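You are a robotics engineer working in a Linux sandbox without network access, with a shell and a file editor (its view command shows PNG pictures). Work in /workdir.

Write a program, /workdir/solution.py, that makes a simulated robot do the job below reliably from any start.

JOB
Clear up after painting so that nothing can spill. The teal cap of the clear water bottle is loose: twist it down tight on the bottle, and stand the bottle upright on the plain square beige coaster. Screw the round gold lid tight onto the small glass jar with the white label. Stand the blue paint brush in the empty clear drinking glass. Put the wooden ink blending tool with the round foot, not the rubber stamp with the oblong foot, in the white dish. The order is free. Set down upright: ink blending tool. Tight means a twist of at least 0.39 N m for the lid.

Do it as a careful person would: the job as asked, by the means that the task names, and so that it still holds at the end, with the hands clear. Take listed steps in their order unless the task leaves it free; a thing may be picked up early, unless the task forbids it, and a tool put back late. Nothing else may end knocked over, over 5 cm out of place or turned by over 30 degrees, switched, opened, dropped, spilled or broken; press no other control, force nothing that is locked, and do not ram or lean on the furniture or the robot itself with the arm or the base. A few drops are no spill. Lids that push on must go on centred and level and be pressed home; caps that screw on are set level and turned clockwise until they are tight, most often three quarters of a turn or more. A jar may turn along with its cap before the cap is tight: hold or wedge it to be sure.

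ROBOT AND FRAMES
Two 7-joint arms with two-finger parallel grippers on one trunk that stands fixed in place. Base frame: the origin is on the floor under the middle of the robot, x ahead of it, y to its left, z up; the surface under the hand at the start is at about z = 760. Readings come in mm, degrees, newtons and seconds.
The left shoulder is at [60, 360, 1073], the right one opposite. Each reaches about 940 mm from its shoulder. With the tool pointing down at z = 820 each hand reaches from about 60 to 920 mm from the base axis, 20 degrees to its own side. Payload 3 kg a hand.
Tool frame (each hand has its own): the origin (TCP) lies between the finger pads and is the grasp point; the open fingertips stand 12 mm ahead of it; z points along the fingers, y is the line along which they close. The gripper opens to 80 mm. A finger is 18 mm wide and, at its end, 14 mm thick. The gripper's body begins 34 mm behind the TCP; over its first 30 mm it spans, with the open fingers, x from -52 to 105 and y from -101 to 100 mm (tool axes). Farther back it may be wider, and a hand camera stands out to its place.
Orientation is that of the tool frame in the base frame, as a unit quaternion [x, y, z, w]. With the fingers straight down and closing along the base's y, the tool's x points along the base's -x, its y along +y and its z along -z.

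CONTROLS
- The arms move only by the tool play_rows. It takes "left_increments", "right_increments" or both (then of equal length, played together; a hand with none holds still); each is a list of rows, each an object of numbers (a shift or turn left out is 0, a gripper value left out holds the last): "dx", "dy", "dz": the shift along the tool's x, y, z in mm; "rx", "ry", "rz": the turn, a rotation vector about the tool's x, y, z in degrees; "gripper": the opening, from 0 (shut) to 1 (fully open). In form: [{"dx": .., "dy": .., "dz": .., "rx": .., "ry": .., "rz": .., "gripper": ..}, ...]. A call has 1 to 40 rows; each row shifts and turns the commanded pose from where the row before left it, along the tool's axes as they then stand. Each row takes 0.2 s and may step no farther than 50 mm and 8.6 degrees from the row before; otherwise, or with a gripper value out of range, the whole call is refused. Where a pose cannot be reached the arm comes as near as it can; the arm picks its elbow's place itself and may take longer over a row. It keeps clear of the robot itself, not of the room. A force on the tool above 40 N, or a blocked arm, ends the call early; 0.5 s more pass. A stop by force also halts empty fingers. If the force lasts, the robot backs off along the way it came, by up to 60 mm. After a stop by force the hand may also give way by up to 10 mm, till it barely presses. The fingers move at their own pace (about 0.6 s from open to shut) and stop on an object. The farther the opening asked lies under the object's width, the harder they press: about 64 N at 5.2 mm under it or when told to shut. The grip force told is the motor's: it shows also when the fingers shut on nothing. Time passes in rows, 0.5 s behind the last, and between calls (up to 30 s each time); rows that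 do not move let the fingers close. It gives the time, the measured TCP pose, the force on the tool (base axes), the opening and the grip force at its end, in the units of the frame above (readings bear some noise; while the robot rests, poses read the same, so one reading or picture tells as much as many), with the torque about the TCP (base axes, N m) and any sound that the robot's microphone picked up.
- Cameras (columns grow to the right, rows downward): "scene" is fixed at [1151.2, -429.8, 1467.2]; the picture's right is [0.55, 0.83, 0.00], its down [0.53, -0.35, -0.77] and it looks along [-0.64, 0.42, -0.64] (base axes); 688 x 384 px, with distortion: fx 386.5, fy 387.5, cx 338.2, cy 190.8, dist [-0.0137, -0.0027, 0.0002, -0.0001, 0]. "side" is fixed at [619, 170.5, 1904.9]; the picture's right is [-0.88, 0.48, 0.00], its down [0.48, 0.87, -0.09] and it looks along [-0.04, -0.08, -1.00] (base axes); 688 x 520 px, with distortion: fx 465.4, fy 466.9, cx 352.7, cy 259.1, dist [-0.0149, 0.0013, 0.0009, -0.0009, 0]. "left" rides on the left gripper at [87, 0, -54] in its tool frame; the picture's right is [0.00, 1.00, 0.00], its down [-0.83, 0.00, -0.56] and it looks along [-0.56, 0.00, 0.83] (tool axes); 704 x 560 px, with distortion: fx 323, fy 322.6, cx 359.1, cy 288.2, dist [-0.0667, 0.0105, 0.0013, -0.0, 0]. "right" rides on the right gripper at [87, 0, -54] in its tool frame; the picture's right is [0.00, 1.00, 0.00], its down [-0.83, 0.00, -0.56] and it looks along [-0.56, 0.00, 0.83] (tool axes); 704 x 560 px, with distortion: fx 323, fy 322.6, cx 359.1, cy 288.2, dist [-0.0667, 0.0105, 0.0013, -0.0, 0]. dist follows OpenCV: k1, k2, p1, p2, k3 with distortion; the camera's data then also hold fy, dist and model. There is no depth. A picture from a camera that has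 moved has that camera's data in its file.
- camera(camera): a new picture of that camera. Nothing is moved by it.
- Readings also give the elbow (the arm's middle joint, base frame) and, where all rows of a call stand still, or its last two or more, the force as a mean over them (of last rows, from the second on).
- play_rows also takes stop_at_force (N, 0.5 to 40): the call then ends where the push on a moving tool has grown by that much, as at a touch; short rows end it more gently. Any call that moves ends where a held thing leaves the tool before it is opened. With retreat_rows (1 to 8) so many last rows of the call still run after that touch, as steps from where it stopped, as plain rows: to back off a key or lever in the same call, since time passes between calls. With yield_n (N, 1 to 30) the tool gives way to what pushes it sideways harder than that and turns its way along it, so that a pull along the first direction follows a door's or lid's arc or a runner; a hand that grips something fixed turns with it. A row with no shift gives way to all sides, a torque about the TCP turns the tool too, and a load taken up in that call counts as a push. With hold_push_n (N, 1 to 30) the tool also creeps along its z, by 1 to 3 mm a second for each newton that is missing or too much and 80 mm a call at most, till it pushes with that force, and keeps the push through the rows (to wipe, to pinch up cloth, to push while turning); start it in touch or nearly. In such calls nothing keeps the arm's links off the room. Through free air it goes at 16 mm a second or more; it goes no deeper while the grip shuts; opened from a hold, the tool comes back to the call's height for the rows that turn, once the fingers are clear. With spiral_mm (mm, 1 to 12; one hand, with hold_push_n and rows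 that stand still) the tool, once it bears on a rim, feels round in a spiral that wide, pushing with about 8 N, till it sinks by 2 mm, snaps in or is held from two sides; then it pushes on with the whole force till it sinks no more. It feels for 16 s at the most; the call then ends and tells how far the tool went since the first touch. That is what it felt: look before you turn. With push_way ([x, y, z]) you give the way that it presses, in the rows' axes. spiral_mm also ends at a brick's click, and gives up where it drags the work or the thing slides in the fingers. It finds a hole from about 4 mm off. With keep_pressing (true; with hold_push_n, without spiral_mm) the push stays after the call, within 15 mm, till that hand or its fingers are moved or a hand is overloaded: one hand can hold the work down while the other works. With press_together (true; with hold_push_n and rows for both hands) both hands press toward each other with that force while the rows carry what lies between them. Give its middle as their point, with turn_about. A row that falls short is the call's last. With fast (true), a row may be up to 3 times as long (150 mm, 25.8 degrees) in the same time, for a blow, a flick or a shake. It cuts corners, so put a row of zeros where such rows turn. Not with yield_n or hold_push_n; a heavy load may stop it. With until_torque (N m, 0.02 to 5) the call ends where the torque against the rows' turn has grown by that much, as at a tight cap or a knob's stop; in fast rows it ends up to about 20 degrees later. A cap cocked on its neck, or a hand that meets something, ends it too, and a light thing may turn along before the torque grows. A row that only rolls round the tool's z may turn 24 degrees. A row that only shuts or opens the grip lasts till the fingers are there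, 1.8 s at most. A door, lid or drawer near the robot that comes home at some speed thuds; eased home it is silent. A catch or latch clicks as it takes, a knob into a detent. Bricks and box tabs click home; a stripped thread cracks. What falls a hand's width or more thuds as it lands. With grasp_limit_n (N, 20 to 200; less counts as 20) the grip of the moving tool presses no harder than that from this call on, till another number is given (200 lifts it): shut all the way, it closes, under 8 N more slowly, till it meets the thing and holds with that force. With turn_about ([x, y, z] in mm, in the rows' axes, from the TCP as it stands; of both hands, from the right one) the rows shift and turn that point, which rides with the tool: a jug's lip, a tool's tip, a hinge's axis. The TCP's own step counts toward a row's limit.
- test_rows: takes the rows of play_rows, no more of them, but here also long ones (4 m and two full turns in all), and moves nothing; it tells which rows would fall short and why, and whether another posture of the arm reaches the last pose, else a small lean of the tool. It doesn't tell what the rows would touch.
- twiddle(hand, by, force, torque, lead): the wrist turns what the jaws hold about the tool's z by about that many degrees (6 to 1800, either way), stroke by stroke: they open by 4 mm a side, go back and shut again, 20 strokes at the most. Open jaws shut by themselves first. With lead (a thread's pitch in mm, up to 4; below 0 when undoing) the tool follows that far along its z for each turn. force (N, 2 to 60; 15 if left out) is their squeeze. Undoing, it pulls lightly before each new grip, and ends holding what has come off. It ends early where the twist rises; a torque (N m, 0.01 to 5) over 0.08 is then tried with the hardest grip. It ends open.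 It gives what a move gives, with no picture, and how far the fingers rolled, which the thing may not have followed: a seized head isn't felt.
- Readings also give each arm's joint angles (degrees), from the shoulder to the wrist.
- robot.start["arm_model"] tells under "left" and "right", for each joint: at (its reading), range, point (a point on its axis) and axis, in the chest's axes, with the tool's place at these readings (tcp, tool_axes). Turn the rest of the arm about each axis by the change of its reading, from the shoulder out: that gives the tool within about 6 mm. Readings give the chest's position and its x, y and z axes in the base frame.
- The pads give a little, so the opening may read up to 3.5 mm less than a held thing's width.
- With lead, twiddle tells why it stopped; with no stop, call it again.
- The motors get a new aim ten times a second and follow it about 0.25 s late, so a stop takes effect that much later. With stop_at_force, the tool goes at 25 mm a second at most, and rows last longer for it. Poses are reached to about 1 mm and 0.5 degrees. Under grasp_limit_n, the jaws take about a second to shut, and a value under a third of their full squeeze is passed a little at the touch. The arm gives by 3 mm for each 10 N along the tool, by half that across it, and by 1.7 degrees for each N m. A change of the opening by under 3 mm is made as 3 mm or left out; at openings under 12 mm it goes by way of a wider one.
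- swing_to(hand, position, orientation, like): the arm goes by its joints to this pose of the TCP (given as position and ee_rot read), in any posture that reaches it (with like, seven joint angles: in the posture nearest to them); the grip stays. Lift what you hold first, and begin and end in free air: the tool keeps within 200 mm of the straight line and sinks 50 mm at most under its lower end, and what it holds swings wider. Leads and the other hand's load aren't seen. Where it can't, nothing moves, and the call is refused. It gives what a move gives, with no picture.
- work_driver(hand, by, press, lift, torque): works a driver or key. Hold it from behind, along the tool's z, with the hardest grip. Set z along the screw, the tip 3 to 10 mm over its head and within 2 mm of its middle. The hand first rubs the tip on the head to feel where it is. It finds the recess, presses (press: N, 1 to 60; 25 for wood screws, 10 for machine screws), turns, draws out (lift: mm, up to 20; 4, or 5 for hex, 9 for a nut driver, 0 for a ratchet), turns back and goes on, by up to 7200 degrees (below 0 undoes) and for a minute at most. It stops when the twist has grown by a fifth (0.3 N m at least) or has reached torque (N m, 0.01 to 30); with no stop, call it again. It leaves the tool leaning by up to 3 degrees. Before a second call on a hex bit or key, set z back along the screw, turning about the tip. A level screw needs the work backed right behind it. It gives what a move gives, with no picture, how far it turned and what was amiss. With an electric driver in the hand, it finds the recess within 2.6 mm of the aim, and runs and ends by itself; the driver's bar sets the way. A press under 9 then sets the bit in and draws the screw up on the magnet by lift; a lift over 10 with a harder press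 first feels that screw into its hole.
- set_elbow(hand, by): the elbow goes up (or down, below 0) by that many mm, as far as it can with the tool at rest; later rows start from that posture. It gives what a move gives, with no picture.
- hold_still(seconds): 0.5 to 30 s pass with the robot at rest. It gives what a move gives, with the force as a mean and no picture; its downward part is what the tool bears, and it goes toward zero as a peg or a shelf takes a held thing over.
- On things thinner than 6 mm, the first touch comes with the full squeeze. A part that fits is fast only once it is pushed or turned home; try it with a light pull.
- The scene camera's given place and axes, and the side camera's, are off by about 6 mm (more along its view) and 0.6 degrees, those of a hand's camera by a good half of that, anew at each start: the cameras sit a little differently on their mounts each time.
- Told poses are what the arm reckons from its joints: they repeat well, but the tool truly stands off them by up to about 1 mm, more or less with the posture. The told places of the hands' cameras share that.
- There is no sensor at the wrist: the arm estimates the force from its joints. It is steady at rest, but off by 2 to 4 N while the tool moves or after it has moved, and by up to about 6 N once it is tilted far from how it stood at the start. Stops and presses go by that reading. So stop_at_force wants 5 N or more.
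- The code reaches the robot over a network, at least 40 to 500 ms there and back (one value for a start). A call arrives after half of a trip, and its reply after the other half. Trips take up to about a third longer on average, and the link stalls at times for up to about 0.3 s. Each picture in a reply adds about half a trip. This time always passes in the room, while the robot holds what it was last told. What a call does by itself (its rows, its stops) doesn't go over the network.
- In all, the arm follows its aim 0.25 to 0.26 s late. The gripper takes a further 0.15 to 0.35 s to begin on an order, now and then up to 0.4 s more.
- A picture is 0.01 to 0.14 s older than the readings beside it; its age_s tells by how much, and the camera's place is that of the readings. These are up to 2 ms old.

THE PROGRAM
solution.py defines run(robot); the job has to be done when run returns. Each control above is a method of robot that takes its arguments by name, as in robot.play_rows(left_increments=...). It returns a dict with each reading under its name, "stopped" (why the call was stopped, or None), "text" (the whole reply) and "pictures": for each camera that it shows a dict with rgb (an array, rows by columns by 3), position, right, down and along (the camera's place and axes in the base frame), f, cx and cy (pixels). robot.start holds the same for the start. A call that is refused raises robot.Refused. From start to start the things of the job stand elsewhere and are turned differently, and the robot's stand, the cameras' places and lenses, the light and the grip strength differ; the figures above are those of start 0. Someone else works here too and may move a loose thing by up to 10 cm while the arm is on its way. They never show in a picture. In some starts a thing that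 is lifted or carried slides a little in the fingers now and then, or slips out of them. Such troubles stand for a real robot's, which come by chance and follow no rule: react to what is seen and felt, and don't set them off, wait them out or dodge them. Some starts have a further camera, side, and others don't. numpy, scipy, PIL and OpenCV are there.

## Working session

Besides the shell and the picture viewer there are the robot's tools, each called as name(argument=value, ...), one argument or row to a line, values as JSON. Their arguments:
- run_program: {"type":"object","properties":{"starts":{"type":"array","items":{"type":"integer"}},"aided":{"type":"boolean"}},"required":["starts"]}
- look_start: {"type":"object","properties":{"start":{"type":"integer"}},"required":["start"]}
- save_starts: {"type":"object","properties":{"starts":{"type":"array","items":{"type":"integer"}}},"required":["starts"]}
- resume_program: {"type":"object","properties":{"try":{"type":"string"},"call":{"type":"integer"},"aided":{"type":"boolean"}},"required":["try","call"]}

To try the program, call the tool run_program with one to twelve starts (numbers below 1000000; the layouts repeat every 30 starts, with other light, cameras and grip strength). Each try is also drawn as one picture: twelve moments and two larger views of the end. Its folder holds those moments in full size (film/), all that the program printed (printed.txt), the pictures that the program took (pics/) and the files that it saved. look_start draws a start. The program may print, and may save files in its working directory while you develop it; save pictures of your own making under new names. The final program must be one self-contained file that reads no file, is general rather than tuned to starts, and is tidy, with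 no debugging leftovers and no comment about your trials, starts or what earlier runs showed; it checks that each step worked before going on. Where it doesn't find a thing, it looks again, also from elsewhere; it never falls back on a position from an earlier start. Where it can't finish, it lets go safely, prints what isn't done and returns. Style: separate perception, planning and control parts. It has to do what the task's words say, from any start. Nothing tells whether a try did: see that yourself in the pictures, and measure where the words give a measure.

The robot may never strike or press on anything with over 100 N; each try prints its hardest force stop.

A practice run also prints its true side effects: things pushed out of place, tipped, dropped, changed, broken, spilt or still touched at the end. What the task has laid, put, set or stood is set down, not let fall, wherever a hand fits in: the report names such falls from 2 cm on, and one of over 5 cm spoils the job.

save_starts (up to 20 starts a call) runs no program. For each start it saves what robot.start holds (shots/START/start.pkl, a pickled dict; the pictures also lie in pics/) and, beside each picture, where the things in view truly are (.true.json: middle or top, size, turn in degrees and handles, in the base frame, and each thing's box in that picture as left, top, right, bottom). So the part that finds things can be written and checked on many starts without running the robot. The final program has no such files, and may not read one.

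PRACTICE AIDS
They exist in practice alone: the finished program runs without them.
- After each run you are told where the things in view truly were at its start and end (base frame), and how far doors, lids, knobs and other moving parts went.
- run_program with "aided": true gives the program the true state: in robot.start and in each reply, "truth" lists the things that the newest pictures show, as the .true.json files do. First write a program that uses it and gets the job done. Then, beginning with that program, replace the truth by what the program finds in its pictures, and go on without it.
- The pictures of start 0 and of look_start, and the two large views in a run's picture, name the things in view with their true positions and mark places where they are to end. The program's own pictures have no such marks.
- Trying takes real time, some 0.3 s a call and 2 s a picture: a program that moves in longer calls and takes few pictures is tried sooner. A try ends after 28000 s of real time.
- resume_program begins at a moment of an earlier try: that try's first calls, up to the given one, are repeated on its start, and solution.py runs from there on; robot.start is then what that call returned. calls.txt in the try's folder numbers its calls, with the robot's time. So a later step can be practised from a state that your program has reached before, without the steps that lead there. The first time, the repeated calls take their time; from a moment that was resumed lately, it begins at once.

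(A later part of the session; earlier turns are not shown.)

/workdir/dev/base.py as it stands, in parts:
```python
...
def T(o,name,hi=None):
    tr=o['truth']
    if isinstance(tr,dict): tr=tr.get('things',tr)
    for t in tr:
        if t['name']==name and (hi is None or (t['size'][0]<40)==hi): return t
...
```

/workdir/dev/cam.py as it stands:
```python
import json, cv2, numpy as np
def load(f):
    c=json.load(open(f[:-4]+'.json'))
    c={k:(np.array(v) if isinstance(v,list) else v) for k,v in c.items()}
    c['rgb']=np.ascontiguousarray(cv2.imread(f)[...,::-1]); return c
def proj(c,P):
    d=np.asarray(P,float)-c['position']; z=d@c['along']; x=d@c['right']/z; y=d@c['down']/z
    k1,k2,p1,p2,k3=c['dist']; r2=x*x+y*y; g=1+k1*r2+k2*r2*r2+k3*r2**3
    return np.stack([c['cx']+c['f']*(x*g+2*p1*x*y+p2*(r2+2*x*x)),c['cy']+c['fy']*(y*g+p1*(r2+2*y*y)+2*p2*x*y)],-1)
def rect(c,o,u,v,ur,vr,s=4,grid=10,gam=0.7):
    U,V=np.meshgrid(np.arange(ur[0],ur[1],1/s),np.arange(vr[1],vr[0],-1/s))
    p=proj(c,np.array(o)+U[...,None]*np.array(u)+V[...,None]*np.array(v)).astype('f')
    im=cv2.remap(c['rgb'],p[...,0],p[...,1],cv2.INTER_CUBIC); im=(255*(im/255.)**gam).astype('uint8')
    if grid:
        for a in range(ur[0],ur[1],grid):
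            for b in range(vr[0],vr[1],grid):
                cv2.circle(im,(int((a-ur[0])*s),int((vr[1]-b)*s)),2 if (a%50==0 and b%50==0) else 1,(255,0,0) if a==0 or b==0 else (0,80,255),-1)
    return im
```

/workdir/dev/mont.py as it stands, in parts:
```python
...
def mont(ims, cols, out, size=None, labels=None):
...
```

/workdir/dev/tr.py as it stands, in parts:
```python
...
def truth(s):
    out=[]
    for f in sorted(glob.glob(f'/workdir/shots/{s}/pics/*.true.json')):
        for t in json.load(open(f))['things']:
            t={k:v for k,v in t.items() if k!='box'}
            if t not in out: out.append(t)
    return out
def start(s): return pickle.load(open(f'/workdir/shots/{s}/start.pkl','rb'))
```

View /workdir/pics/m1.png

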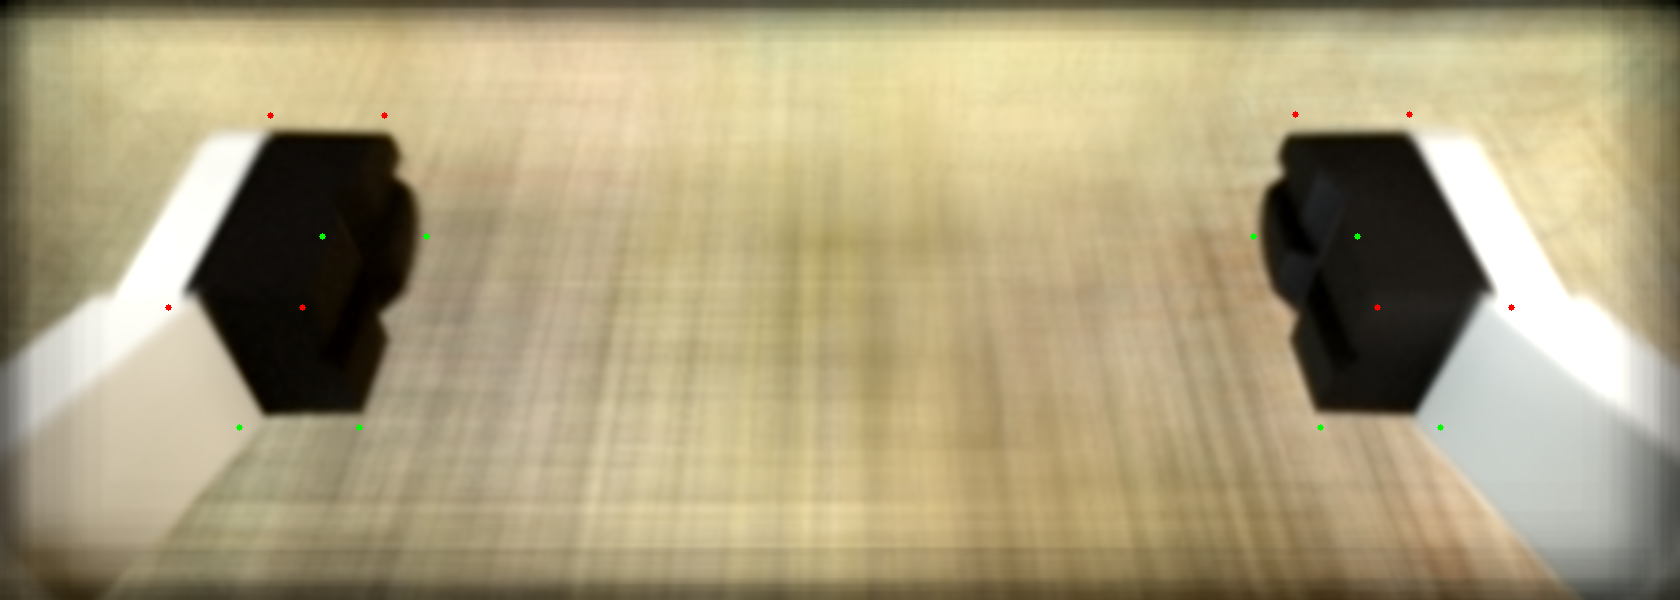

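```bash
cd /workdir && python3 -c "
import numpy as np
cp=np.array([86.67,0,-53.49]); al=np.array([-.5625,0,.8268]); dn=np.array([-.8268,0,-.5625])
for (u,v),(ax,val) in zip([(1288,133),(1410.5,133),(1490,290),(1415.5,412.5),(1317,411.5),(1293,340),(1301.5,312),(1271,285),(1261,230),(1266,195),(1286,175),(1280,155)],[(2,12),(2,12),(0,7.5),(0,-8.5),(0,-8.5),(0,-8.5),(0,-8.5),(0,-8.5),(2,12),(2,12),(2,12),(2,12)]):
    q=np.array([0,(u-840)/12,0])+dn*(v-300)/12; d=q-cp; print(np.round(cp+d*(val-cp[ax])/d[ax]-[0,39.95,0],1).tolist(),end=', ')
"
mkdir -p src; cat > src/a_head.py <<'E'
"""Clear up after painting, with two arms.

The program has three parts. Perception finds the things in the pictures of the
hand cameras. Planning picks hands, grasps and ways that the arms reach and that
keep clear of everything else. Control carries the plans out and checks each step.
Lengths are in mm, angles in degrees, places in the base frame.
"""
import itertools
from collections import namedtuple

import cv2
import numpy as np
from scipy import ndimage
from scipy.spatial.transform import Rotation

TABLE = 760.0
UP = np.array([0.0, 0.0, 1.0])
HANDS = ("left", "right")
OTHER = {"left": "right", "right": "left"}


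def heading(angle):
    """Level unit vector(s) at the given angle(s) from the base's x."""
    angle = np.radians(angle)
    return np.stack([np.cos(angle), np.sin(angle), np.zeros_like(angle)], -1)


def unit(vector):
    return vector / np.linalg.norm(vector, axis=-1, keepdims=True)


def apart(a, b):
    """Level distance between two places."""
    return float(np.hypot(a[0] - b[0], a[1] - b[1]))


def combinations(*values):
    """Every combination of the values, one to a row."""
    return np.array(list(itertools.product(*values)), float)


E
cat > src/b_perception.py <<'E'
# ======================================================================================
# Perception
# ======================================================================================

Sighting = namedtuple("Sighting", "x y yaw score")

# A cue is a contrast that a thing shows along a line of points (in its own frame).
# "step": the channel is higher inside; "edge": it differs; "ridge": it peaks on the line.
Cue = namedtuple("Cue", "form channel contrast points normals weight width", defaults=(1.0, 0.0))

# Where `mark` lights up over `patch`, seen at `height`, the cues of the thing are tried.
Look = namedtuple("Look", "mark height patch yaws cues least")

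AREA = ((330.0, 900.0), (-640.0, 720.0))

# Outline of a black finger pad as its hand's camera sees it (tool frame, y from the pad's face).
PAD = np.array([PADPTS])


def ramp(values, low, high):
    return np.clip((values - low) / (high - low), 0.0, 1.0)


def mean_seen(values, axis, prior=0.0):
    """Mean over what was seen (not NaN); `prior` zeros are counted in."""
    count = np.isfinite(values).sum(axis)
    return np.nansum(values, axis) / np.maximum(count + prior, 1e-6)


class View:
    """One picture of a hand camera, with the tool's pose and opening at that time."""

    def __init__(self, picture, tcp, axes, opening):
        self.picture, self.tcp, self.axes, self.opening = picture, tcp, axes, opening
        self.eye = np.array(picture["position"], float)
        self.frame = np.array([picture["right"], picture["down"], picture["along"]], float)
        log = np.log(cv2.GaussianBlur(picture["rgb"].astype(np.float32), (0, 0), 0.7) + 5.0)
        self.raw = {"light": log.mean(-1), "red": log[..., 0] - log[..., 1],
                    "blue": log[..., 2] - log[..., 1]}
        self.channels = dict(self.raw)

    def pixels(self, points):
        """Columns and rows of points; far outside the picture where they are not in sight."""
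        cam = self.picture
        x, y, z = np.moveaxis(((points - self.eye) @ self.frame.T).astype(np.float32), -1, 0)
        ahead = z > 5.0
        x, y = x / np.where(ahead, z, 1e4), y / np.where(ahead, z, 1e4)
        k1, k2, p1, p2, k3 = (float(k) for k in cam.get("dist", np.zeros(5)))
        r2 = x * x + y * y
        radial = 1 + r2 * (k1 + r2 * (k2 + r2 * k3))
        u = cam["cx"] + cam["f"] * (x * radial + 2 * p1 * x * y + p2 * (r2 + 2 * x * x))
        v = cam["cy"] + cam.get("fy", cam["f"]) * (y * radial + p1 * (r2 + 2 * y * y) + 2 * p2 * x * y)
        return np.where(ahead, u, -1e4).clip(-1e4, 1e4), np.where(ahead, v, -1e4).clip(-1e4, 1e4)

    def sample(self, channel, points):
        """The channel at the points; NaN where they are hidden or out of the picture."""
        u, v = (a.reshape(-1, a.shape[-1]).astype(np.float32) for a in self.pixels(points))
        values = cv2.remap(self.channels[channel], u, v, cv2.INTER_LINEAR,
                           borderMode=cv2.BORDER_CONSTANT, borderValue=np.nan)
        return values.reshape(points.shape[:-1])

    def develop(self, mount, table_colour, load=()):
        """Correct the camera's place and colour cast; blank out the hand and its load.

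        `load` lists convex point sets in the tool frame.
        """
        self.eye = np.array(self.picture["position"], float) + self.axes @ mount
        light = self.raw["light"]
        red, blue = self.raw["red"] - table_colour[0], self.raw["blue"] - table_colour[1]
        lit = ramp(light + np.maximum(np.abs(red), np.abs(blue)) / 2, 2.7, 3.2)
        smooth = cv2.GaussianBlur(light, (0, 0), 1.0)
        slope = np.hypot(*np.gradient(smooth))
        groove = cv2.morphologyEx(light, cv2.MORPH_BLACKHAT, np.ones((7, 7), np.uint8))
        self.channels = {
            "light": light, "dark": -light, "red": red, "blue": blue,
            "teal": ramp(-red, 0.3, 1.1) * ramp(blue, -0.2, 0.0) * lit,
            "gold": ramp(-blue, 0.1, 1.0) * ramp(red, -0.2, 0.0) * lit,
            "warm": ramp(red - 0.3 * blue, 0.0, 0.5) * ramp(-blue, -0.1, 0.05) * lit,
            "pale": ramp(blue, 0.05, 0.25) * ramp(-np.abs(red), -0.3, -0.2) * lit,
            "navy": ramp(blue - red, 0.3, 0.8) * ramp(blue, 0.4, 0.6),
            "groove": ramp(groove, 0.06, 0.3) * lit,
            "border": ramp(slope, 0.015, 0.06),
        }
        hidden = self._hand_mask(load)
        self.channels = {name: np.where(hidden, np.nan, channel).astype(np.float32)
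                         for name, channel in self.channels.items()}
        return self

    def _hand_mask(self, load):
        half = self.opening / 2
        finger = np.vstack([combinations((-11, 10), (half - 2, half + 17), (13, -7)),
                            combinations((-13, 13), (half, half + 29), (-22, -34))])
        palm = combinations((-20, 21), np.linspace(-100, 100, 9), (-33,))
        mask = np.zeros(self.raw["light"].shape, np.uint8)
        for part in (finger, finger * (1, -1, 1), palm, *load):
            corners = np.stack(self.pixels(self.tcp + part @ self.axes.T), -1)
            corners = corners[corners[:, 0] > -1e4]
            if len(corners) > 2:
                cv2.fillConvexPoly(mask, cv2.convexHull(corners.astype(np.int32)), 1)
        return mask > 0


def climb(score, start, steps, rounds):
    """Coarse-to-fine grid search; `score` gets the trials and the present share of the steps."""
    best = np.array(start, float)
    pattern = combinations(*[np.arange(-2, 3) * step if step else (0,) for step in steps])
    for level in range(rounds):
        trials = best + pattern / 2 ** level
        best = trials[np.argmax(score(trials, 0.5 ** level))]
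    return best


def camera_mount(views):
    """How far a hand's camera sits from its told place (tool frame), from its own finger pads."""
    shares = np.linspace(0.15, 0.85, 4)[:, None, None]
    sides = np.roll(PAD, -1, 0) - PAD
    weights = np.tile(np.linalg.norm(sides, axis=1), len(shares))

    def score(shifts, share):
        total = 0.0
        for view, mirror in itertools.product(views, ((1, 1, 1), (1, -1, 1))):
            points = PAD + shares * sides + (0, view.opening / 2, 0)
            outward = unit(np.cross(sides, points - (view.eye - view.tcp) @ view.axes))
            light = []
            for way in (1, -1):
                probes = ((points + way * max(3 * share, 0.5) * outward) * mirror).reshape(-1, 3)
                light.append(view.sample("light", view.tcp + (probes - shifts[:, None]) @ view.axes.T))
            total = total + np.nan_to_num(np.tanh((np.exp(light[0]) - np.exp(light[1])) / 60)) @ weights
        return total

    coarse = combinations(*[np.arange(-12, 13, 2)] * 3)
    return climb(lambda shifts, share: score(shifts, share / 2),
                 coarse[np.argmax(score(coarse, 0.6))], (1, 1, 1), 5)


def level_grid(bounds, cell, height):
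    xs, ys = (np.arange(low, high, cell) for low, high in bounds)
    return np.stack(np.broadcast_arrays(xs[:, None], ys[None], TABLE + height), -1)


def table_colour(views):
    """The table's red and blue shares in one camera's pictures."""
    grid = level_grid(((480, 760), (-550, 600)), 8, 0)
    return [float(np.nanmedian([view.sample(channel, grid) for view in views]))
            for channel in ("red", "blue")]


def circle(radius, height, count=48):
    normals = heading(np.arange(count) * 360 / count)
    return normals * radius + UP * height, normals


def oblong(length, width, height, corner=4.0):
    """The four sides of a level rectangle, each as points and outward normals."""
    sides = []
    for angle, reach, span in ((0, length, width), (90, width, length),
                               (180, length, width), (270, width, length)):
        along = np.linspace(corner - span / 2, span / 2 - corner, 12)[:, None]
        normals = np.tile(heading(angle), (12, 1))
        sides.append((normals * reach / 2 + along * heading(angle + 90) + UP * height, normals))
    return sides


def silhouette(profile, eye):
    """Outline of a turned shape, given as (height, radius) pairs, as seen from the eye."""
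    known = np.array(profile, float)
    heights = np.linspace(known[0, 0], known[-1, 0], int(np.ptp(known[:, 0]) / 3) + 2)
    radii = np.interp(heights, *known.T)
    points, normals = (np.vstack(part) for part in zip(*map(circle, radii, heights)))
    rays = points - eye
    crossings = eye[:2] + rays[:, None, :2] * ((heights - eye[2]) / rays[:, 2:])[..., None]
    outer = (np.linalg.norm(crossings, axis=-1) > radii - 0.05).all(1)
    return points[outer], normals[outer]


def stroke(start, end, height, count):
    """A line along a thing's own x, with normals across it."""
    points = np.linspace((start, 0, height), (end, 0, height), count)
    return points, np.tile(heading(90), (count, 1))


def disc_patch(radius):
    points = combinations(*[np.arange(-radius, radius + 1, 2)] * 2)
    return points[np.hypot(*points.T) <= radius]


def box_patch(length, width):
    return combinations(np.arange(-length / 2, length / 2 + 1, 2), np.arange(-width / 2, width / 2 + 1, 2))


TOOL_PROFILE = ((9, 17), (16, 17), (20, 9), (44, 8), (52, 10.5), (62, 11), (70, 6))


def bottle_cues(eye):
    return [Cue("step", "teal", 0.5, *silhouette(((151, 16), (172, 16)), eye))]


def lid_cues(eye):
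    return [Cue("step", "gold", 0.5, *silhouette(((0, 23.5), (14.5, 23.5)), eye))]


def closed_jar_cues(eye):
    return [Cue("step", "gold", 0.5, *silhouette(((70, 23.8), (91.5, 23.5)), eye))]


def jar_cues(eye):
    return [Cue("ridge", "warm", 0.4, *circle(22.3, 70), width=2.0)]


def tool_cues(eye):
    return [Cue("step", "warm", 0.4, *silhouette(TOOL_PROFILE, eye))]


def stamp_cues(eye):
    return ([Cue("step", "warm", 0.4, *side) for side in oblong(52, 32, 14)]
            + [Cue("step", "red", 0.2, *silhouette(((44, 11), (53, 15), (63, 10)), eye), weight=2.0)])


def glass_cues(eye):
    return [Cue("ridge", "dark", 0.2, *circle(34.3, 99.5, 72), width=1.0)]


def coaster_cues(eye):
    return [Cue("edge", "light", 0.15, *side) for side in oblong(90, 90, 4)]


def dish_cues(eye):
    return ([Cue("ridge", "light", 0.2, *side, width=1.5) for side in oblong(126, 91, 32, 14)]
            + [Cue("step", "pale", 0.5, *side, weight=0.5, width=4.0) for side in oblong(130, 95, 30, 14)])


def brush_cues(eye):
    """The brush lies along its own x, the bristles toward +x."""
    tail = np.array([[-99.0, 0, 3]]), heading([180.0])
    collar = np.array([[40.0, 0, 5]]), heading([0.0])
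    return [Cue("ridge", "blue", 0.4, *stroke(-92, 36, 4, 24), weight=5.0, width=4.5),
            Cue("ridge", "dark", 0.8, *stroke(-92, 36, 4, 24), weight=3.0, width=4.5),
            Cue("ridge", "blue", 0.2, *stroke(46, 68, 4, 6), width=4.5),
            Cue("ridge", "red", 0.12, *stroke(78, 92, 4, 5), width=4.5),
            Cue("step", "dark", 0.6, *tail, width=1.0), Cue("step", "dark", 0.6, *collar, width=1.0)]


LOOKS = {
    "bottle": Look("teal", 168, disc_patch(14), (0,), bottle_cues, 0.45),
    "lid": Look("gold", 12, disc_patch(22), (0,), lid_cues, 0.5),
    "closed jar": Look("gold", 88, disc_patch(22), (0,), closed_jar_cues, 0.5),
    "jar": Look("warm", 70, circle(22.3, 0)[0][:, :2], (0,), jar_cues, 0.4),
    "tool": Look("warm", 55, disc_patch(8), (0,), tool_cues, 0.4),
    "stamp": Look("warm", 14, box_patch(48, 28), range(0, 180, 15), stamp_cues, 0.3),
    "glass": Look("groove", 99.5, circle(34.3, 0, 120)[0][:, :2], (0,), glass_cues, 0.3),
    "coaster": Look("border", 4, np.vstack([side[0][:, :2] for side in oblong(90, 90, 0)]),
                    range(0, 90, 5), coaster_cues, 0.4),
    "dish": Look("pale", 25, box_patch(124, 88), range(0, 180, 10), dish_cues, 0.35),
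    "brush": Look("navy", 4, stroke(-90, 36, 0, 64)[0][:, :2], range(0, 360, 4), brush_cues, 0.4),
}


def placed(points, poses):
    """A thing's own points at each pose (x, y, yaw) on the table."""
    forward, leftward = heading(poses[:, 2])[:, None], heading(poses[:, 2] + 90)[:, None]
    origins = poses[:, None] * (1, 1, 0) + UP * TABLE
    return origins + points[:, :1] * forward + points[:, 1:2] * leftward + points[:, 2:] * UP


def cue_response(view, cue, place, reach):
    """How well each point of a cue shows, up to 1; `place` takes own points into the room."""
    inner, outer = (view.sample(cue.channel, place(cue.points + way * (reach + cue.width) * cue.normals))
                    for way in (-1, 1))
    if cue.form == "step":
        return np.tanh((inner - outer) / cue.contrast)
    middle = view.sample(cue.channel, place(cue.points))
    if cue.form == "ridge":
        return np.tanh((middle - np.maximum(inner, outer)) / cue.contrast).clip(-0.2)
    deeper = view.sample(cue.channel, place(cue.points - (reach + 8) * cue.normals))
    change = np.maximum(np.abs(inner - outer), inner - middle)
    return np.tanh(change / cue.contrast) * np.exp(-np.abs(inner - deeper) / cue.contrast / 2)


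def fit(look, views, guess):
    """The pose near the guess at which the thing's cues show best in all views."""
    foot = np.array([guess[0], guess[1], TABLE])
    own = np.array([heading(guess[2]), heading(guess[2] + 90), UP])
    middle = foot + UP * look.height
    around = middle + circle(30, 0, 8)[0]
    seen = [(view, look.cues(own @ (view.eye - foot)), np.linalg.norm(view.eye - middle) / view.picture["f"])
            for view in views if np.isfinite(view.sample("light", around)).any()]
    seen = sorted(seen, key=lambda entry: entry[2])[:4]
    if not seen:
        return Sighting(*guess, 0.0)

    def score(poses, share):
        sums, shown = 0.0, 0.0
        for view, cues, pixel in seen:
            responses = [cue_response(view, cue, lambda points: placed(points, poses), max(4 * share, 1.5 * pixel))
                         for cue in cues]
            nearness = (seen[0][2] / pixel) ** 2
            sums = sums + nearness * np.array([np.nan_to_num(r).mean(1) for r in responses])
            shown = shown + nearness * np.array([np.isfinite(r).mean(1) for r in responses])
        each = sums / np.maximum(shown, 0.7)
        return 0.75 * np.average(each, 0, [cue.weight for cue in seen[0][1]]) + 0.25 * each.min(0)

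    steps = (2.5, 2.5, 0 if len(look.yaws) == 1 else look.yaws[1] / 3)
    best = climb(score, climb(score, guess, steps, 1), steps, 5)
    return Sighting(*best, float(score(best[None], 0.4)[0]))


def guesses(look, views, bounds, count):
    """The poses within the bounds at which the thing's mark covers its patch best."""
    cell, half = 2.0, int(np.linalg.norm(look.patch, axis=1).max() / 2) + 2
    grid = level_grid([(low - half * cell, high + half * cell) for low, high in bounds], cell, look.height)
    marks = mean_seen(np.array([view.sample(look.mark, grid) for view in views]), 0, 0.5).astype(np.float32)
    covers = []
    for yaw in look.yaws:
        cells = np.rint(placed(np.pad(look.patch, ((0, 0), (0, 1))), np.array([[0, 0, yaw]]))[0, :, :2] / cell)
        kernel = np.zeros((2 * half + 1,) * 2, np.float32)
        kernel[tuple(cells.astype(int).T + half)] = 1
        kernel /= kernel.sum()
        if look.mark in ("border", "groove"):
            hollow = np.zeros_like(kernel)
            hollow[tuple(np.rint(0.75 * cells).astype(int).T + half)] = 1
            kernel -= 0.7 * hollow / hollow.sum()
        covers.append(cv2.filter2D(marks, -1, kernel)[half:-half, half:-half])
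    cover, turn = np.max(covers, 0), np.argmax(covers, 0)
    cover = cv2.GaussianBlur(cover, (0, 0), 0.8)
    grid = grid[half:-half, half:-half]
    found = []
    for _ in range(count):
        i, j = np.unravel_index(np.argmax(cover), cover.shape)
        if cover[i, j] < 0.06:
            break
        found.append((grid[i, j, 0], grid[i, j, 1], look.yaws[turn[i, j]]))
        cover[max(i - 7, 0):i + 8, max(j - 7, 0):j + 8] = 0
    return found


def sightings(kind, views, near=None, within=130.0):
    """Places where a thing of this kind may be, the likeliest first."""
    look = LOOKS[kind]
    bounds = AREA if near is None else [(near[axis] - within, near[axis] + within) for axis in (0, 1)]
    fits = [fit(look, views, guess) for guess in guesses(look, views, bounds, 8)]
    return sorted(fits, key=lambda sighting: -sighting.score)


E
cat > dev/ev.py <<'E'
import sys,glob,time,types,warnings; sys.path.insert(0,'/workdir/dev')
from cam import load; from tr import *; from mont import *
def module(*parts):
    m=types.ModuleType('sol'); src=''.join(open(f).read() for f in sorted(glob.glob('/workdir/src/*.py')) if not parts or f.split('/')[-1][0] in parts)
    open('/tmp/sol_dev.py','w').write(src); exec(compile(src,'/tmp/sol_dev.py','exec'),m.__dict__); return m
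CAMAX=np.array([[0,1,0],[-.8268,0,-.5625],[-.5625,0,.8268]]); CAMP=np.array([86.67,0,-53.49])
def mkview(S,f,opening=79.9):
    c=load(f); R=np.array([c['right'],c['down'],c['along']]).T@CAMAX
    v=S.View(c,c['position']-R@CAMP,R,opening); v.file=f; v.hand='left' if 'left' in f else 'right'; return v
NAMES={'water bottle':'bottle','chipboard blank':'coaster','clip jar':'jar','paint brush':'brush','ink blending tool':'tool','sponge dish':'dish','brush water glass':'glass','rubber stamp':'stamp'}
def layout(s):
    o={}
    for t in truth(s%30):
        n=NAMES.get(t['name'])
        if t['name']=='lid' and t['size'][0]>40: n='lid'
        if n: o[n]=(t['centre'][0],t['centre'][1],t['yaw'])
    o['stamp']=(o['lid'][0]+220,o['lid'][1]+230,-90); o['brush']=(*o['brush'][:2],o['brush'][2]+180)
    return o
def survey(S,d):
    fs=[f for f in sorted(glob.glob(d+'/pics/*.png')) if '000_' not in f and ('left' in f or 'right' in f)][:6]
    V=[mkview(S,f) for f in fs]; cal={}
    for h in ('left','right'):
        W=[v for v in V if v.hand==h]; cal[h]=(S.camera_mount(W),S.table_colour(W))
        for v in W: v.develop(*cal[h])
    return V,cal
if __name__=='__main__':
    S=module('a','b')
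    for d in sys.argv[1:]:
        s=int(d.split('start')[-1]); t0=time.time(); V,cal=survey(S,d); L=layout(s); out=[]
        for k in S.LOOKS:
            F=S.sightings(k,V); t=L.get(k,(0,0,0))
            ok=lambda f: S.apart(f,t)<10 and (k!='brush' or abs((f.yaw-t[2]+180)%360-180)<5)
            g=[f for f in F if ok(f)]; b=[f.score for f in F if not ok(f)]
            out.append('%s %s/%02d'%(k[:4],'%.1f:%02d'%(S.apart(g[0],t),g[0].score*100) if g else '--',100*max(b+[0])))
        print(s,' '.join(out),'%.0fs'%(time.time()-t0))
E
```

```text
[6.4, -0.1, 12.0], [6.4, 10.8, 12.0], [7.5, 9.9, -3.8], [-8.5, 8.4, -4.9], [-8.5, 0.1, -4.8], [-8.5, 0.2, 1.4], [-8.5, 1.9, 4.1], [-8.5, -0.0, 6.7], [-7.7, 0.5, 12.0], [-2.4, -0.1, 12.0], [0.5, 1.1, 12.0], [3.4, -0.1, 12.0], 
```

```bash
cd /workdir && python3 - <<'E'
s=open('src/b_perception.py').read()
s=s.replace("PADPTS","""(6.4, -0.1, 12), (6.4, 10.8, 12), (7.5, 9.9, -3.8), (-8.5, 8.4, -4.9),
                (-8.5, 0.1, -4.8), (-8.5, 0.2, 1.4), (-8.5, 1.9, 4.1), (-8.5, 0, 6.7),
                (-7.7, 0.5, 12), (-2.4, -0.1, 12), (0.5, 1.1, 12), (3.4, -0.1, 12)""")
open('src/b_perception.py','w').write(s)
E
python3 dev/ev.py runs/005_start*
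```

```text
1 bott 1.3:75/18 lid 0.6:88/25 clos --/12 jar 2.0:79/00 tool 0.6:80/45 stam 1.9:45/30 glas 0.5:79/16 coas 0.6:81/51 dish --/16 brus 2.9:66/49 4s
12 bott 1.6:84/20 lid 1.9:87/00 clos --/13 jar 1.8:57/00 tool 0.9:64/41 stam 1.8:51/36 glas 2.3:37/07 coas 2.2:82/52 dish 2.8:70/20 brus 5.1:62/50 4s
13 bott 2.2:88/00 lid 3.6:86/00 clos --/13 jar 2.0:71/00 tool 1.7:60/40 stam 1.9:45/34 glas 2.5:50/22 coas 3.5:73/49 dish --/13 brus 4.1:69/51 4s
15 bott 0.3:84/16 lid 1.1:86/00 clos --/12 jar 1.9:73/00 tool 0.9:87/49 stam 0.7:51/35 glas 0.3:61/10 coas 0.5:82/52 dish 1.7:55/15 brus 1.9:61/47 4s
19 bott 0.5:84/00 lid 2.2:86/00 clos --/14 jar 1.9:73/00 tool 1.6:82/37 stam 2.8:40/34 glas 1.9:74/33 coas 1.7:84/49 dish 3.4:73/20 brus 8.6:62/50 4s
2 bott 1.5:85/19 lid 1.4:85/27 clos --/13 jar 1.7:71/00 tool 1.2:79/49 stam 3.3:49/30 glas 1.8:60/09 coas 2.4:88/54 dish --/17 brus 6.8:62/48 4s
20 bott 0.3:82/07 lid 0.8:84/28 clos --/12 jar 0.6:77/00 tool 0.2:80/43 stam 0.2:56/32 glas 1.7:52/31 coas 0.9:83/52 dish 3.0:66/13 brus 4.2:62/48 4s
24 bott 0.3:82/11 lid 0.6:85/24 clos --/13 jar 2.7:58/00 tool 1.0:83/40 stam 1.8:48/32 glas 2.4:44/28 coas 1.3:74/55 dish 3.9:70/13 brus 5.6:64/55 4s
3 bott 2.0:80/05 lid 4.7:79/00 clos --/22 jar 3.8:48/00 tool 3.4:75/47 stam 3.4:51/35 glas 2.9:66/21 coas 4.4:83/51 dish --/12 brus 6.5:60/43 4s
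5 bott 0.7:86/28 lid 0.5:83/27 clos --/23 jar 0.5:66/00 tool 1.0:84/43 stam 1.2:46/27 glas 0.7:63/20 coas 0.4:86/50 dish --/14 brus 3.5:65/45 4s
7 bott 0.8:85/27 lid 1.5:82/26 clos --/13 jar 1.1:65/00 tool 2.9:75/44 stam 2.1:46/32 glas 1.0:34/07 coas 0.9:80/48 dish 0.2:51/11 brus 5.9:68/49 4s
9 bott 1.0:87/00 lid 2.9:79/00 clos --/14 jar 2.1:58/00 tool 1.6:89/41 stam 2.3:42/30 glas 1.2:78/27 coas 2.1:81/42 dish 2.0:71/15 brus 8.3:56/56 4s
```

```bash
cd /workdir && cat > /tmp/t.py <<'E'
import sys; sys.path.insert(0,'dev')
from ev import *; from cam import rect
S=module('a','b'); ims=[]
for k,ss,rng in (('brush',(5,20,1),((-110,110),(-20,20))),('dish',(5,15,1),((-110,110),(-60,60)))):
  row=[]
  for s in ss:
    V,cal=survey(S,f'runs/005_start{s}'); t=layout(s)[k]; v=min(V,key=lambda v:S.apart(v.eye,t))
    c=dict(v.picture,position=v.eye)
    row.append(rect(c,[t[0],t[1],760+(4.5 if k=='brush' else 32)],S.heading(t[2]),S.heading(t[2]+90),*rng,3 if k=='dish' else 9))
  ims.append(np.vstack(row) if k=='brush' else np.hstack(row))
mont([np.vstack(ims)],1,'pics/m1.png',(1200,880))
E
python3 /tmp/t.py
```

```text
(no output)
```

View /workdir/pics/m1.png

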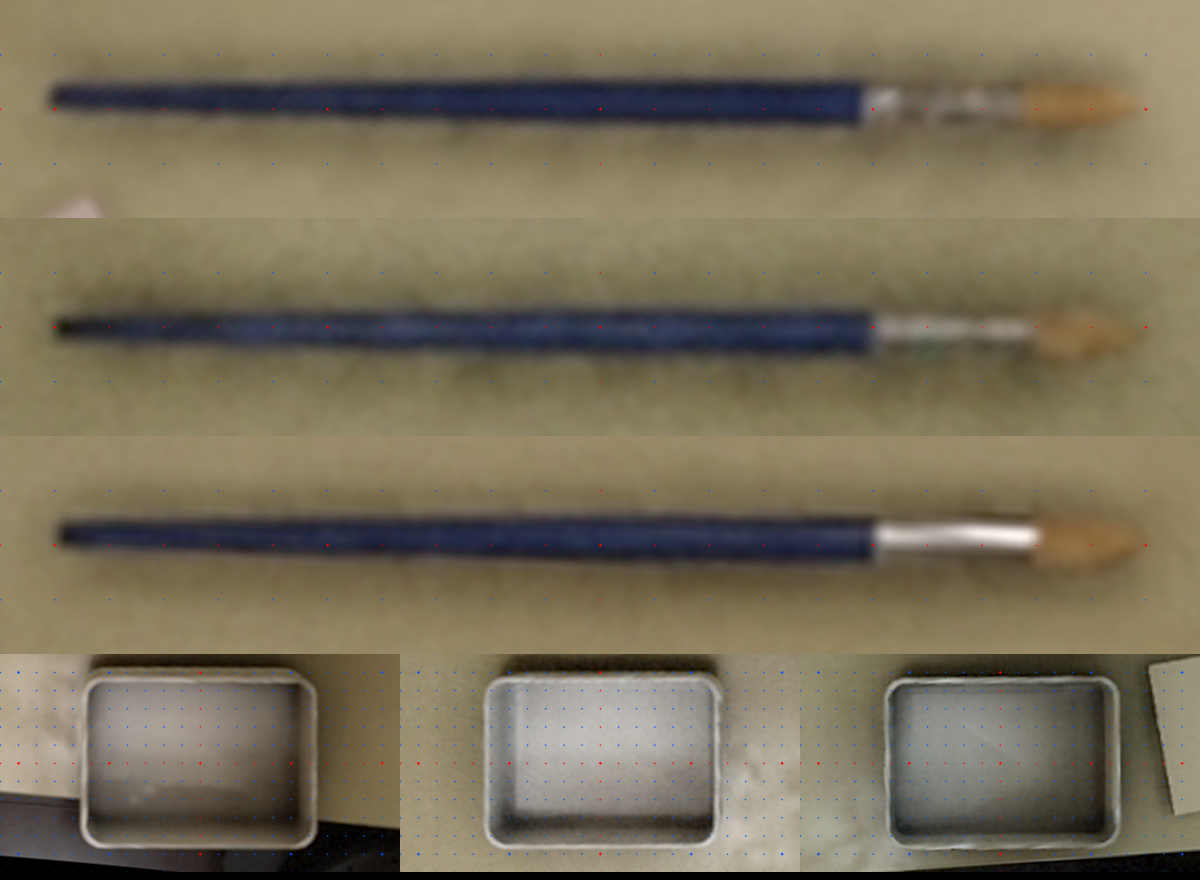

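```bash
cd /workdir && python3 - <<'E'
import re
s=open('src/b_perception.py').read()
a=s.index('def dish_cues'); b=s.index('LOOKS = {')
s=s[:a]+'''def dish_cues(eye):
    rim = oblong(127, 92, 32, 14)
    wall = [np.vstack(part) for part in zip(*oblong(130, 95, 30, 14))]
    return ([Cue("ridge", "light", 0.15, *side, width=1.5) for side in rim]
            + [Cue("step", "dark", 0.4, points - 2 * normals, normals) for points, normals in rim]
            + [Cue("step", "blue", 0.15, *wall, weight=2.0, width=4.0)])


def brush_cues(eye):
    """The brush lies along its own x, the bristles toward +x."""
    ends = np.array([[-100.0, 0, 3], [50.0, 0, 5]]), heading([180.0, 0.0])
    return [Cue("ridge", "blue", 0.4, *stroke(-92, 46, 4, 24), weight=5.0, width=4.5),
            Cue("ridge", "dark", 0.8, *stroke(-92, 46, 4, 24), weight=3.0, width=3.0),
            Cue("ridge", "red", 0.12, *stroke(81, 92, 4, 5), width=4.5),
            Cue("step", "dark", 0.6, *ends, weight=2.0, width=0.5)]


'''+s[b:]
s=s.replace('''Look("pale", 25, box_patch(124, 88), range(0, 180, 10), dish_cues, 0.35)''','''Look("crest", 32, frame_patch(127, 92), range(0, 180, 4), dish_cues, 0.4)''')
s=s.replace('''np.vstack([side[0][:, :2] for side in oblong(90, 90, 0)]),
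                    range(0, 90, 5), coaster_cues, 0.4)''','''frame_patch(90, 90), range(0, 90, 5), coaster_cues, 0.55)''')
s=s.replace('''TOOL_PROFILE =''','''def frame_patch(length, width):
    points = box_patch(length, width)
    return points[(np.abs(points) > (length / 2 - 1.5, width / 2 - 1.5)).any(1)]


TOOL_PROFILE =''',1)
s=s.replace('stroke(-90, 36, 0, 64)[0][:, :2], range(0, 360, 4)','stroke(-96, 46, 0, 72)[0][:, :2], range(0, 360, 3)')
s=s.replace('''            "pale": ramp(blue, 0.05, 0.25) * ramp(-np.abs(red), -0.3, -0.2) * lit,
''','')
s=s.replace('''        groove = cv2.morphologyEx(light, cv2.MORPH_BLACKHAT, np.ones((7, 7), np.uint8))
''','''        groove = cv2.morphologyEx(light, cv2.MORPH_BLACKHAT, np.ones((9, 9), np.uint8))
        crest = cv2.morphologyEx(light, cv2.MORPH_TOPHAT, np.ones((13, 13), np.uint8))
''').replace('''            "border":''','''            "crest": ramp(crest, 0.06, 0.3) * lit,
            "border":''').replace('("border", "groove")','("border", "groove", "crest")')
s=s.replace('''    fits = [fit(look, views, guess) for guess in guesses(look, views, bounds, 8)]
''','''    poses = guesses(look, views, bounds, 8)
    if kind == "brush":
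        poses = poses[:4] + [(*((x, y) - 50 * heading(yaw)[:2]), yaw + 180) for x, y, yaw in poses[:4]]
    fits = [fit(look, views, guess) for guess in poses]
''')
open('src/b_perception.py','w').write(s)
E
python3 dev/ev.py runs/005_start* | sed -e 's/bott.*glas/glas/'
cat > src/c_planning.py <<'E'
# ======================================================================================
# Planning
#
# A pose of a hand is (x, y, z, turn, lean). The hand's camera stands out toward the
# heading `turn`; the fingers point down, swung by `lean` toward that heading.
# ======================================================================================

SAFE_Z = 1010.0
HOVER = 62.0
GOOD_GAP = 22.0
LEAST_GAP = 4.0


def tool_axes(poses):
    """Rotation matrices whose columns are the tool's x, y and z."""
    poses = np.asarray(poses, float)
    side, lean = heading(poses[..., 3]), np.radians(poses[..., 4:5])
    x, z = np.cos(lean) * side + np.sin(lean) * UP, np.sin(lean) * side - np.cos(lean) * UP
    return np.stack([x, np.cross(z, x), z], -1)


def shifted(poses, by=(0.0, 0.0, 0.0), turn=0.0, lean=0.0):
    poses = np.array(poses, float)
    poses[..., :3] += by
    poses[..., 3] += turn
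    poses[..., 4] += lean
    return poses


def at_height(poses, z):
    poses = np.array(poses, float)
    poses[..., 2] = z
    return poses


def backed_off(poses, distance):
    return shifted(poses, -distance * tool_axes(poses)[..., 2])


class Arm:
    """Kinematics of one arm, from the robot's own description."""

    def __init__(self, model, chest, chest_axes):
        chest, chest_axes = np.array(chest, float), np.array(chest_axes, float)
        self.rest = np.radians(model["at"])
        self.limits = np.radians(model["range"])
        self.points = chest + np.array(model["point"]) @ chest_axes
        self.axes = unit(np.array(model["axis"]) @ chest_axes)
        self.tcp = chest + np.array(model["tcp"]) @ chest_axes
        self.tool = (np.array(model["tool_axes"]) @ chest_axes).T
        self.rest_pose = np.array([*self.tcp, np.degrees(np.arctan2(self.tool[1, 0], self.tool[0, 0])) % 360, 0])

    def forward(self, joints):
        """Joint points, joint axes, TCP and tool axes for each row of joint angles (radians)."""
        turn, shift = np.tile(np.eye(3), (len(joints), 1, 1)), np.zeros((len(joints), 3))
        points, axes = [], []
        for point, axis, angle in zip(self.points, self.axes, (joints - self.rest).T):
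            points.append(turn @ point + shift)
            axes.append(turn @ axis)
            cross = np.cross(np.eye(3), axis)
            turn = turn @ (np.eye(3) + np.sin(angle)[:, None, None] * cross
                           + (1 - np.cos(angle))[:, None, None] * (cross @ cross))
            shift = points[-1] - turn @ point
        return np.stack(points, 1), np.stack(axes, 1), turn @ self.tcp + shift, turn @ self.tool

    def solve(self, poses):
        """Joint angles on going from rest to each pose, and whether it is reached with ease."""
        joints = np.tile(self.rest, (len(poses), 1))
        for share in (*np.linspace(0.1, 1, 10), 1, 1, 1, 1):
            aim = self.rest_pose + share * (poses - self.rest_pose)
            points, axes, tcp, tool = self.forward(joints)
            twist = np.cross(tool, tool_axes(aim), axis=1).sum(2) / 2
            error = np.hstack([(aim[:, :3] - tcp) / 400, twist])
            rates = np.concatenate([np.cross(axes, tcp[:, None] - points) / 400, axes], 2)
            step = rates @ np.linalg.solve(rates.transpose(0, 2, 1) @ rates + 1e-3 * np.eye(6), error[..., None])
            joints = joints + step[..., 0].clip(-0.6, 0.6)
        room = np.minimum(joints - self.limits[:, 0], self.limits[:, 1] - joints).min(1)
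        stretch = np.linalg.norm(points[:, 4] - points[:, 0], axis=1)
        return joints, (np.linalg.norm(error, axis=1) < 0.004) & (room > np.radians(3)) & (stretch < 703)


E
cat > /tmp/t.py <<'E'
import sys; sys.path.insert(0,'dev')
from ev import *
from scipy.spatial.transform import Rotation as Rot
S=module('a','b','c'); st=start(0); log=pickle.load(open('runs/004_start0/log.pkl','rb'))
for h in S.HANDS:
    A=S.Arm(st['arm_model'][h],st['chest position'],st['chest axes']); prev=None
    for o in log:
        R=Rot.from_quat(o[h+'_ee_rot']).as_matrix(); p=np.array([*o[h+'_position'],np.degrees(np.arctan2(R[0,1],-R[1,1]))%360,np.degrees(np.arctan2(R[2,0],-R[2,2]))])
        if prev is not None and np.abs(p-prev).max()<60: continue
        prev=p; q,ok=A.solve(p[None]); print(h,p.round(),ok,(np.degrees(q[0])-o[h+'_joint angles']).round(1))
E
python3 /tmp/t.py
```

```text
1 glas 0.5:79/20 coas 0.6:81/51 dish 0.8:81/25 brus 1.7:74/53 4s
12 glas 2.3:37/07 coas 2.2:82/52 dish 2.6:67/22 brus 1.2:74/53 4s
13 glas 2.5:50/22 coas 3.5:73/49 dish 1.2:62/23 brus 4.2:75/51 4s
15 glas 0.3:61/10 coas 0.5:82/52 dish 1.5:52/02 brus 3.2:77/52 4s
19 glas 1.9:74/33 coas 1.7:84/49 dish 3.2:57/25 brus 2.4:78/55 4s
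2 glas 1.8:60/09 coas 2.4:88/54 dish 2.5:62/22 brus 0.9:67/49 4s
20 glas 1.7:52/31 coas 0.9:83/52 dish 2.7:64/18 brus 1.2:61/47 4s
24 glas 2.4:44/28 coas 1.3:74/55 dish 3.5:66/24 brus 0.7:77/53 4s
3 glas 2.9:66/11 coas 4.4:83/51 dish 4.3:79/24 brus 3.4:66/48 4s
5 glas 0.7:63/23 coas 0.4:86/50 dish 1.1:56/20 brus 2.4:76/51 4s
7 glas 1.0:34/07 coas 0.9:80/48 dish 0.2:48/18 brus 1.4:75/54 4s
9 glas 1.2:78/27 coas 2.1:81/45 dish 2.1:64/24 brus 4.5:67/49 4s
left [ 631.  228. 1151.  180.    0.] [ True] [-0.  -0.1 -0.   0.2  0.  -0.1 -0.1]
left [ 601.  120. 1049.  180.    0.] [ True] [-0.1 -0.1 -0.   0.1  0.2 -0.  -0.1]
left [ 600.  120. 1051.   90.    0.] [ True] [ 2.1 -0.2 -2.3  0.2  0.4 -0.2 -0.2]
left [ 600.  120. 1050.  180.   -0.] [ True] [-0.  -0.1  0.   0.1 -0.1 -0.   0. ]
left [ 599.  120. 1050.  270.    0.] [ True] [-2.1  0.   2.2  0.  -0.4  0.1  0.3]
left [ 601.  200. 1050.  270.   90.] [ True] [-3.9  0.   4.1  0.  -0.8 -0.8  0.2]
right [ 538. -266. 1150.  180.    0.] [ True] [ 0.   0.  -0.  -0.   0.   0.1 -0. ]
right [ 600. -300. 1050.   90.   -0.] [ True] [-0.4  0.   0.3 -0.   0.   0.1 -0.1]
right [ 600. -200. 1051.   90.   90.] [ True] [ 3.2 -0.1 -3.4 -0.1  0.5  0.9  0. ]
right [ 671. -450. 1050.   90.   85.] [ True] [ 1.2  0.  -1.6  0.   0.6  0.7 -0.1]
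right [ 673. -450.  900.   89.   85.] [ True] [-1.1 -0.1  1.4  0.2 -0.9 -0.7  0.3]
right [ 673. -450.  830.   90.   90.] [ True] [-1.6 -0.1  2.3  0.3 -1.6 -1.2  0.5]
right [ 672. -450. 1000.   90.   85.] [ True] [ 2.7  0.1 -3.6 -0.2  1.6  1.4 -0.6]
right [ 545.  -20. 1001.   90.   85.] [ True] [ 6.  -0.6 -6.4  0.1  0.9  1.6  0.6]
right [542. -20. 860.  90.  86.] [ True] [-2.   0.3  2.   0.1 -0.7 -1.  -0.1]
right [544. -20. 999.  90.  84.] [ True] [ 4.7 -0.4 -4.9  0.1  0.7  1.1 -0.2]
right [ 744.  -80. 1000.   91.   85.] [ True] [-2.3  0.4  3.1  0.1 -1.7 -1.4  0.1]
right [744. -79. 901.  90.  70.] [ True] [-5.7  0.9  7.6  0.2 -5.  -3.4  1.1]
```

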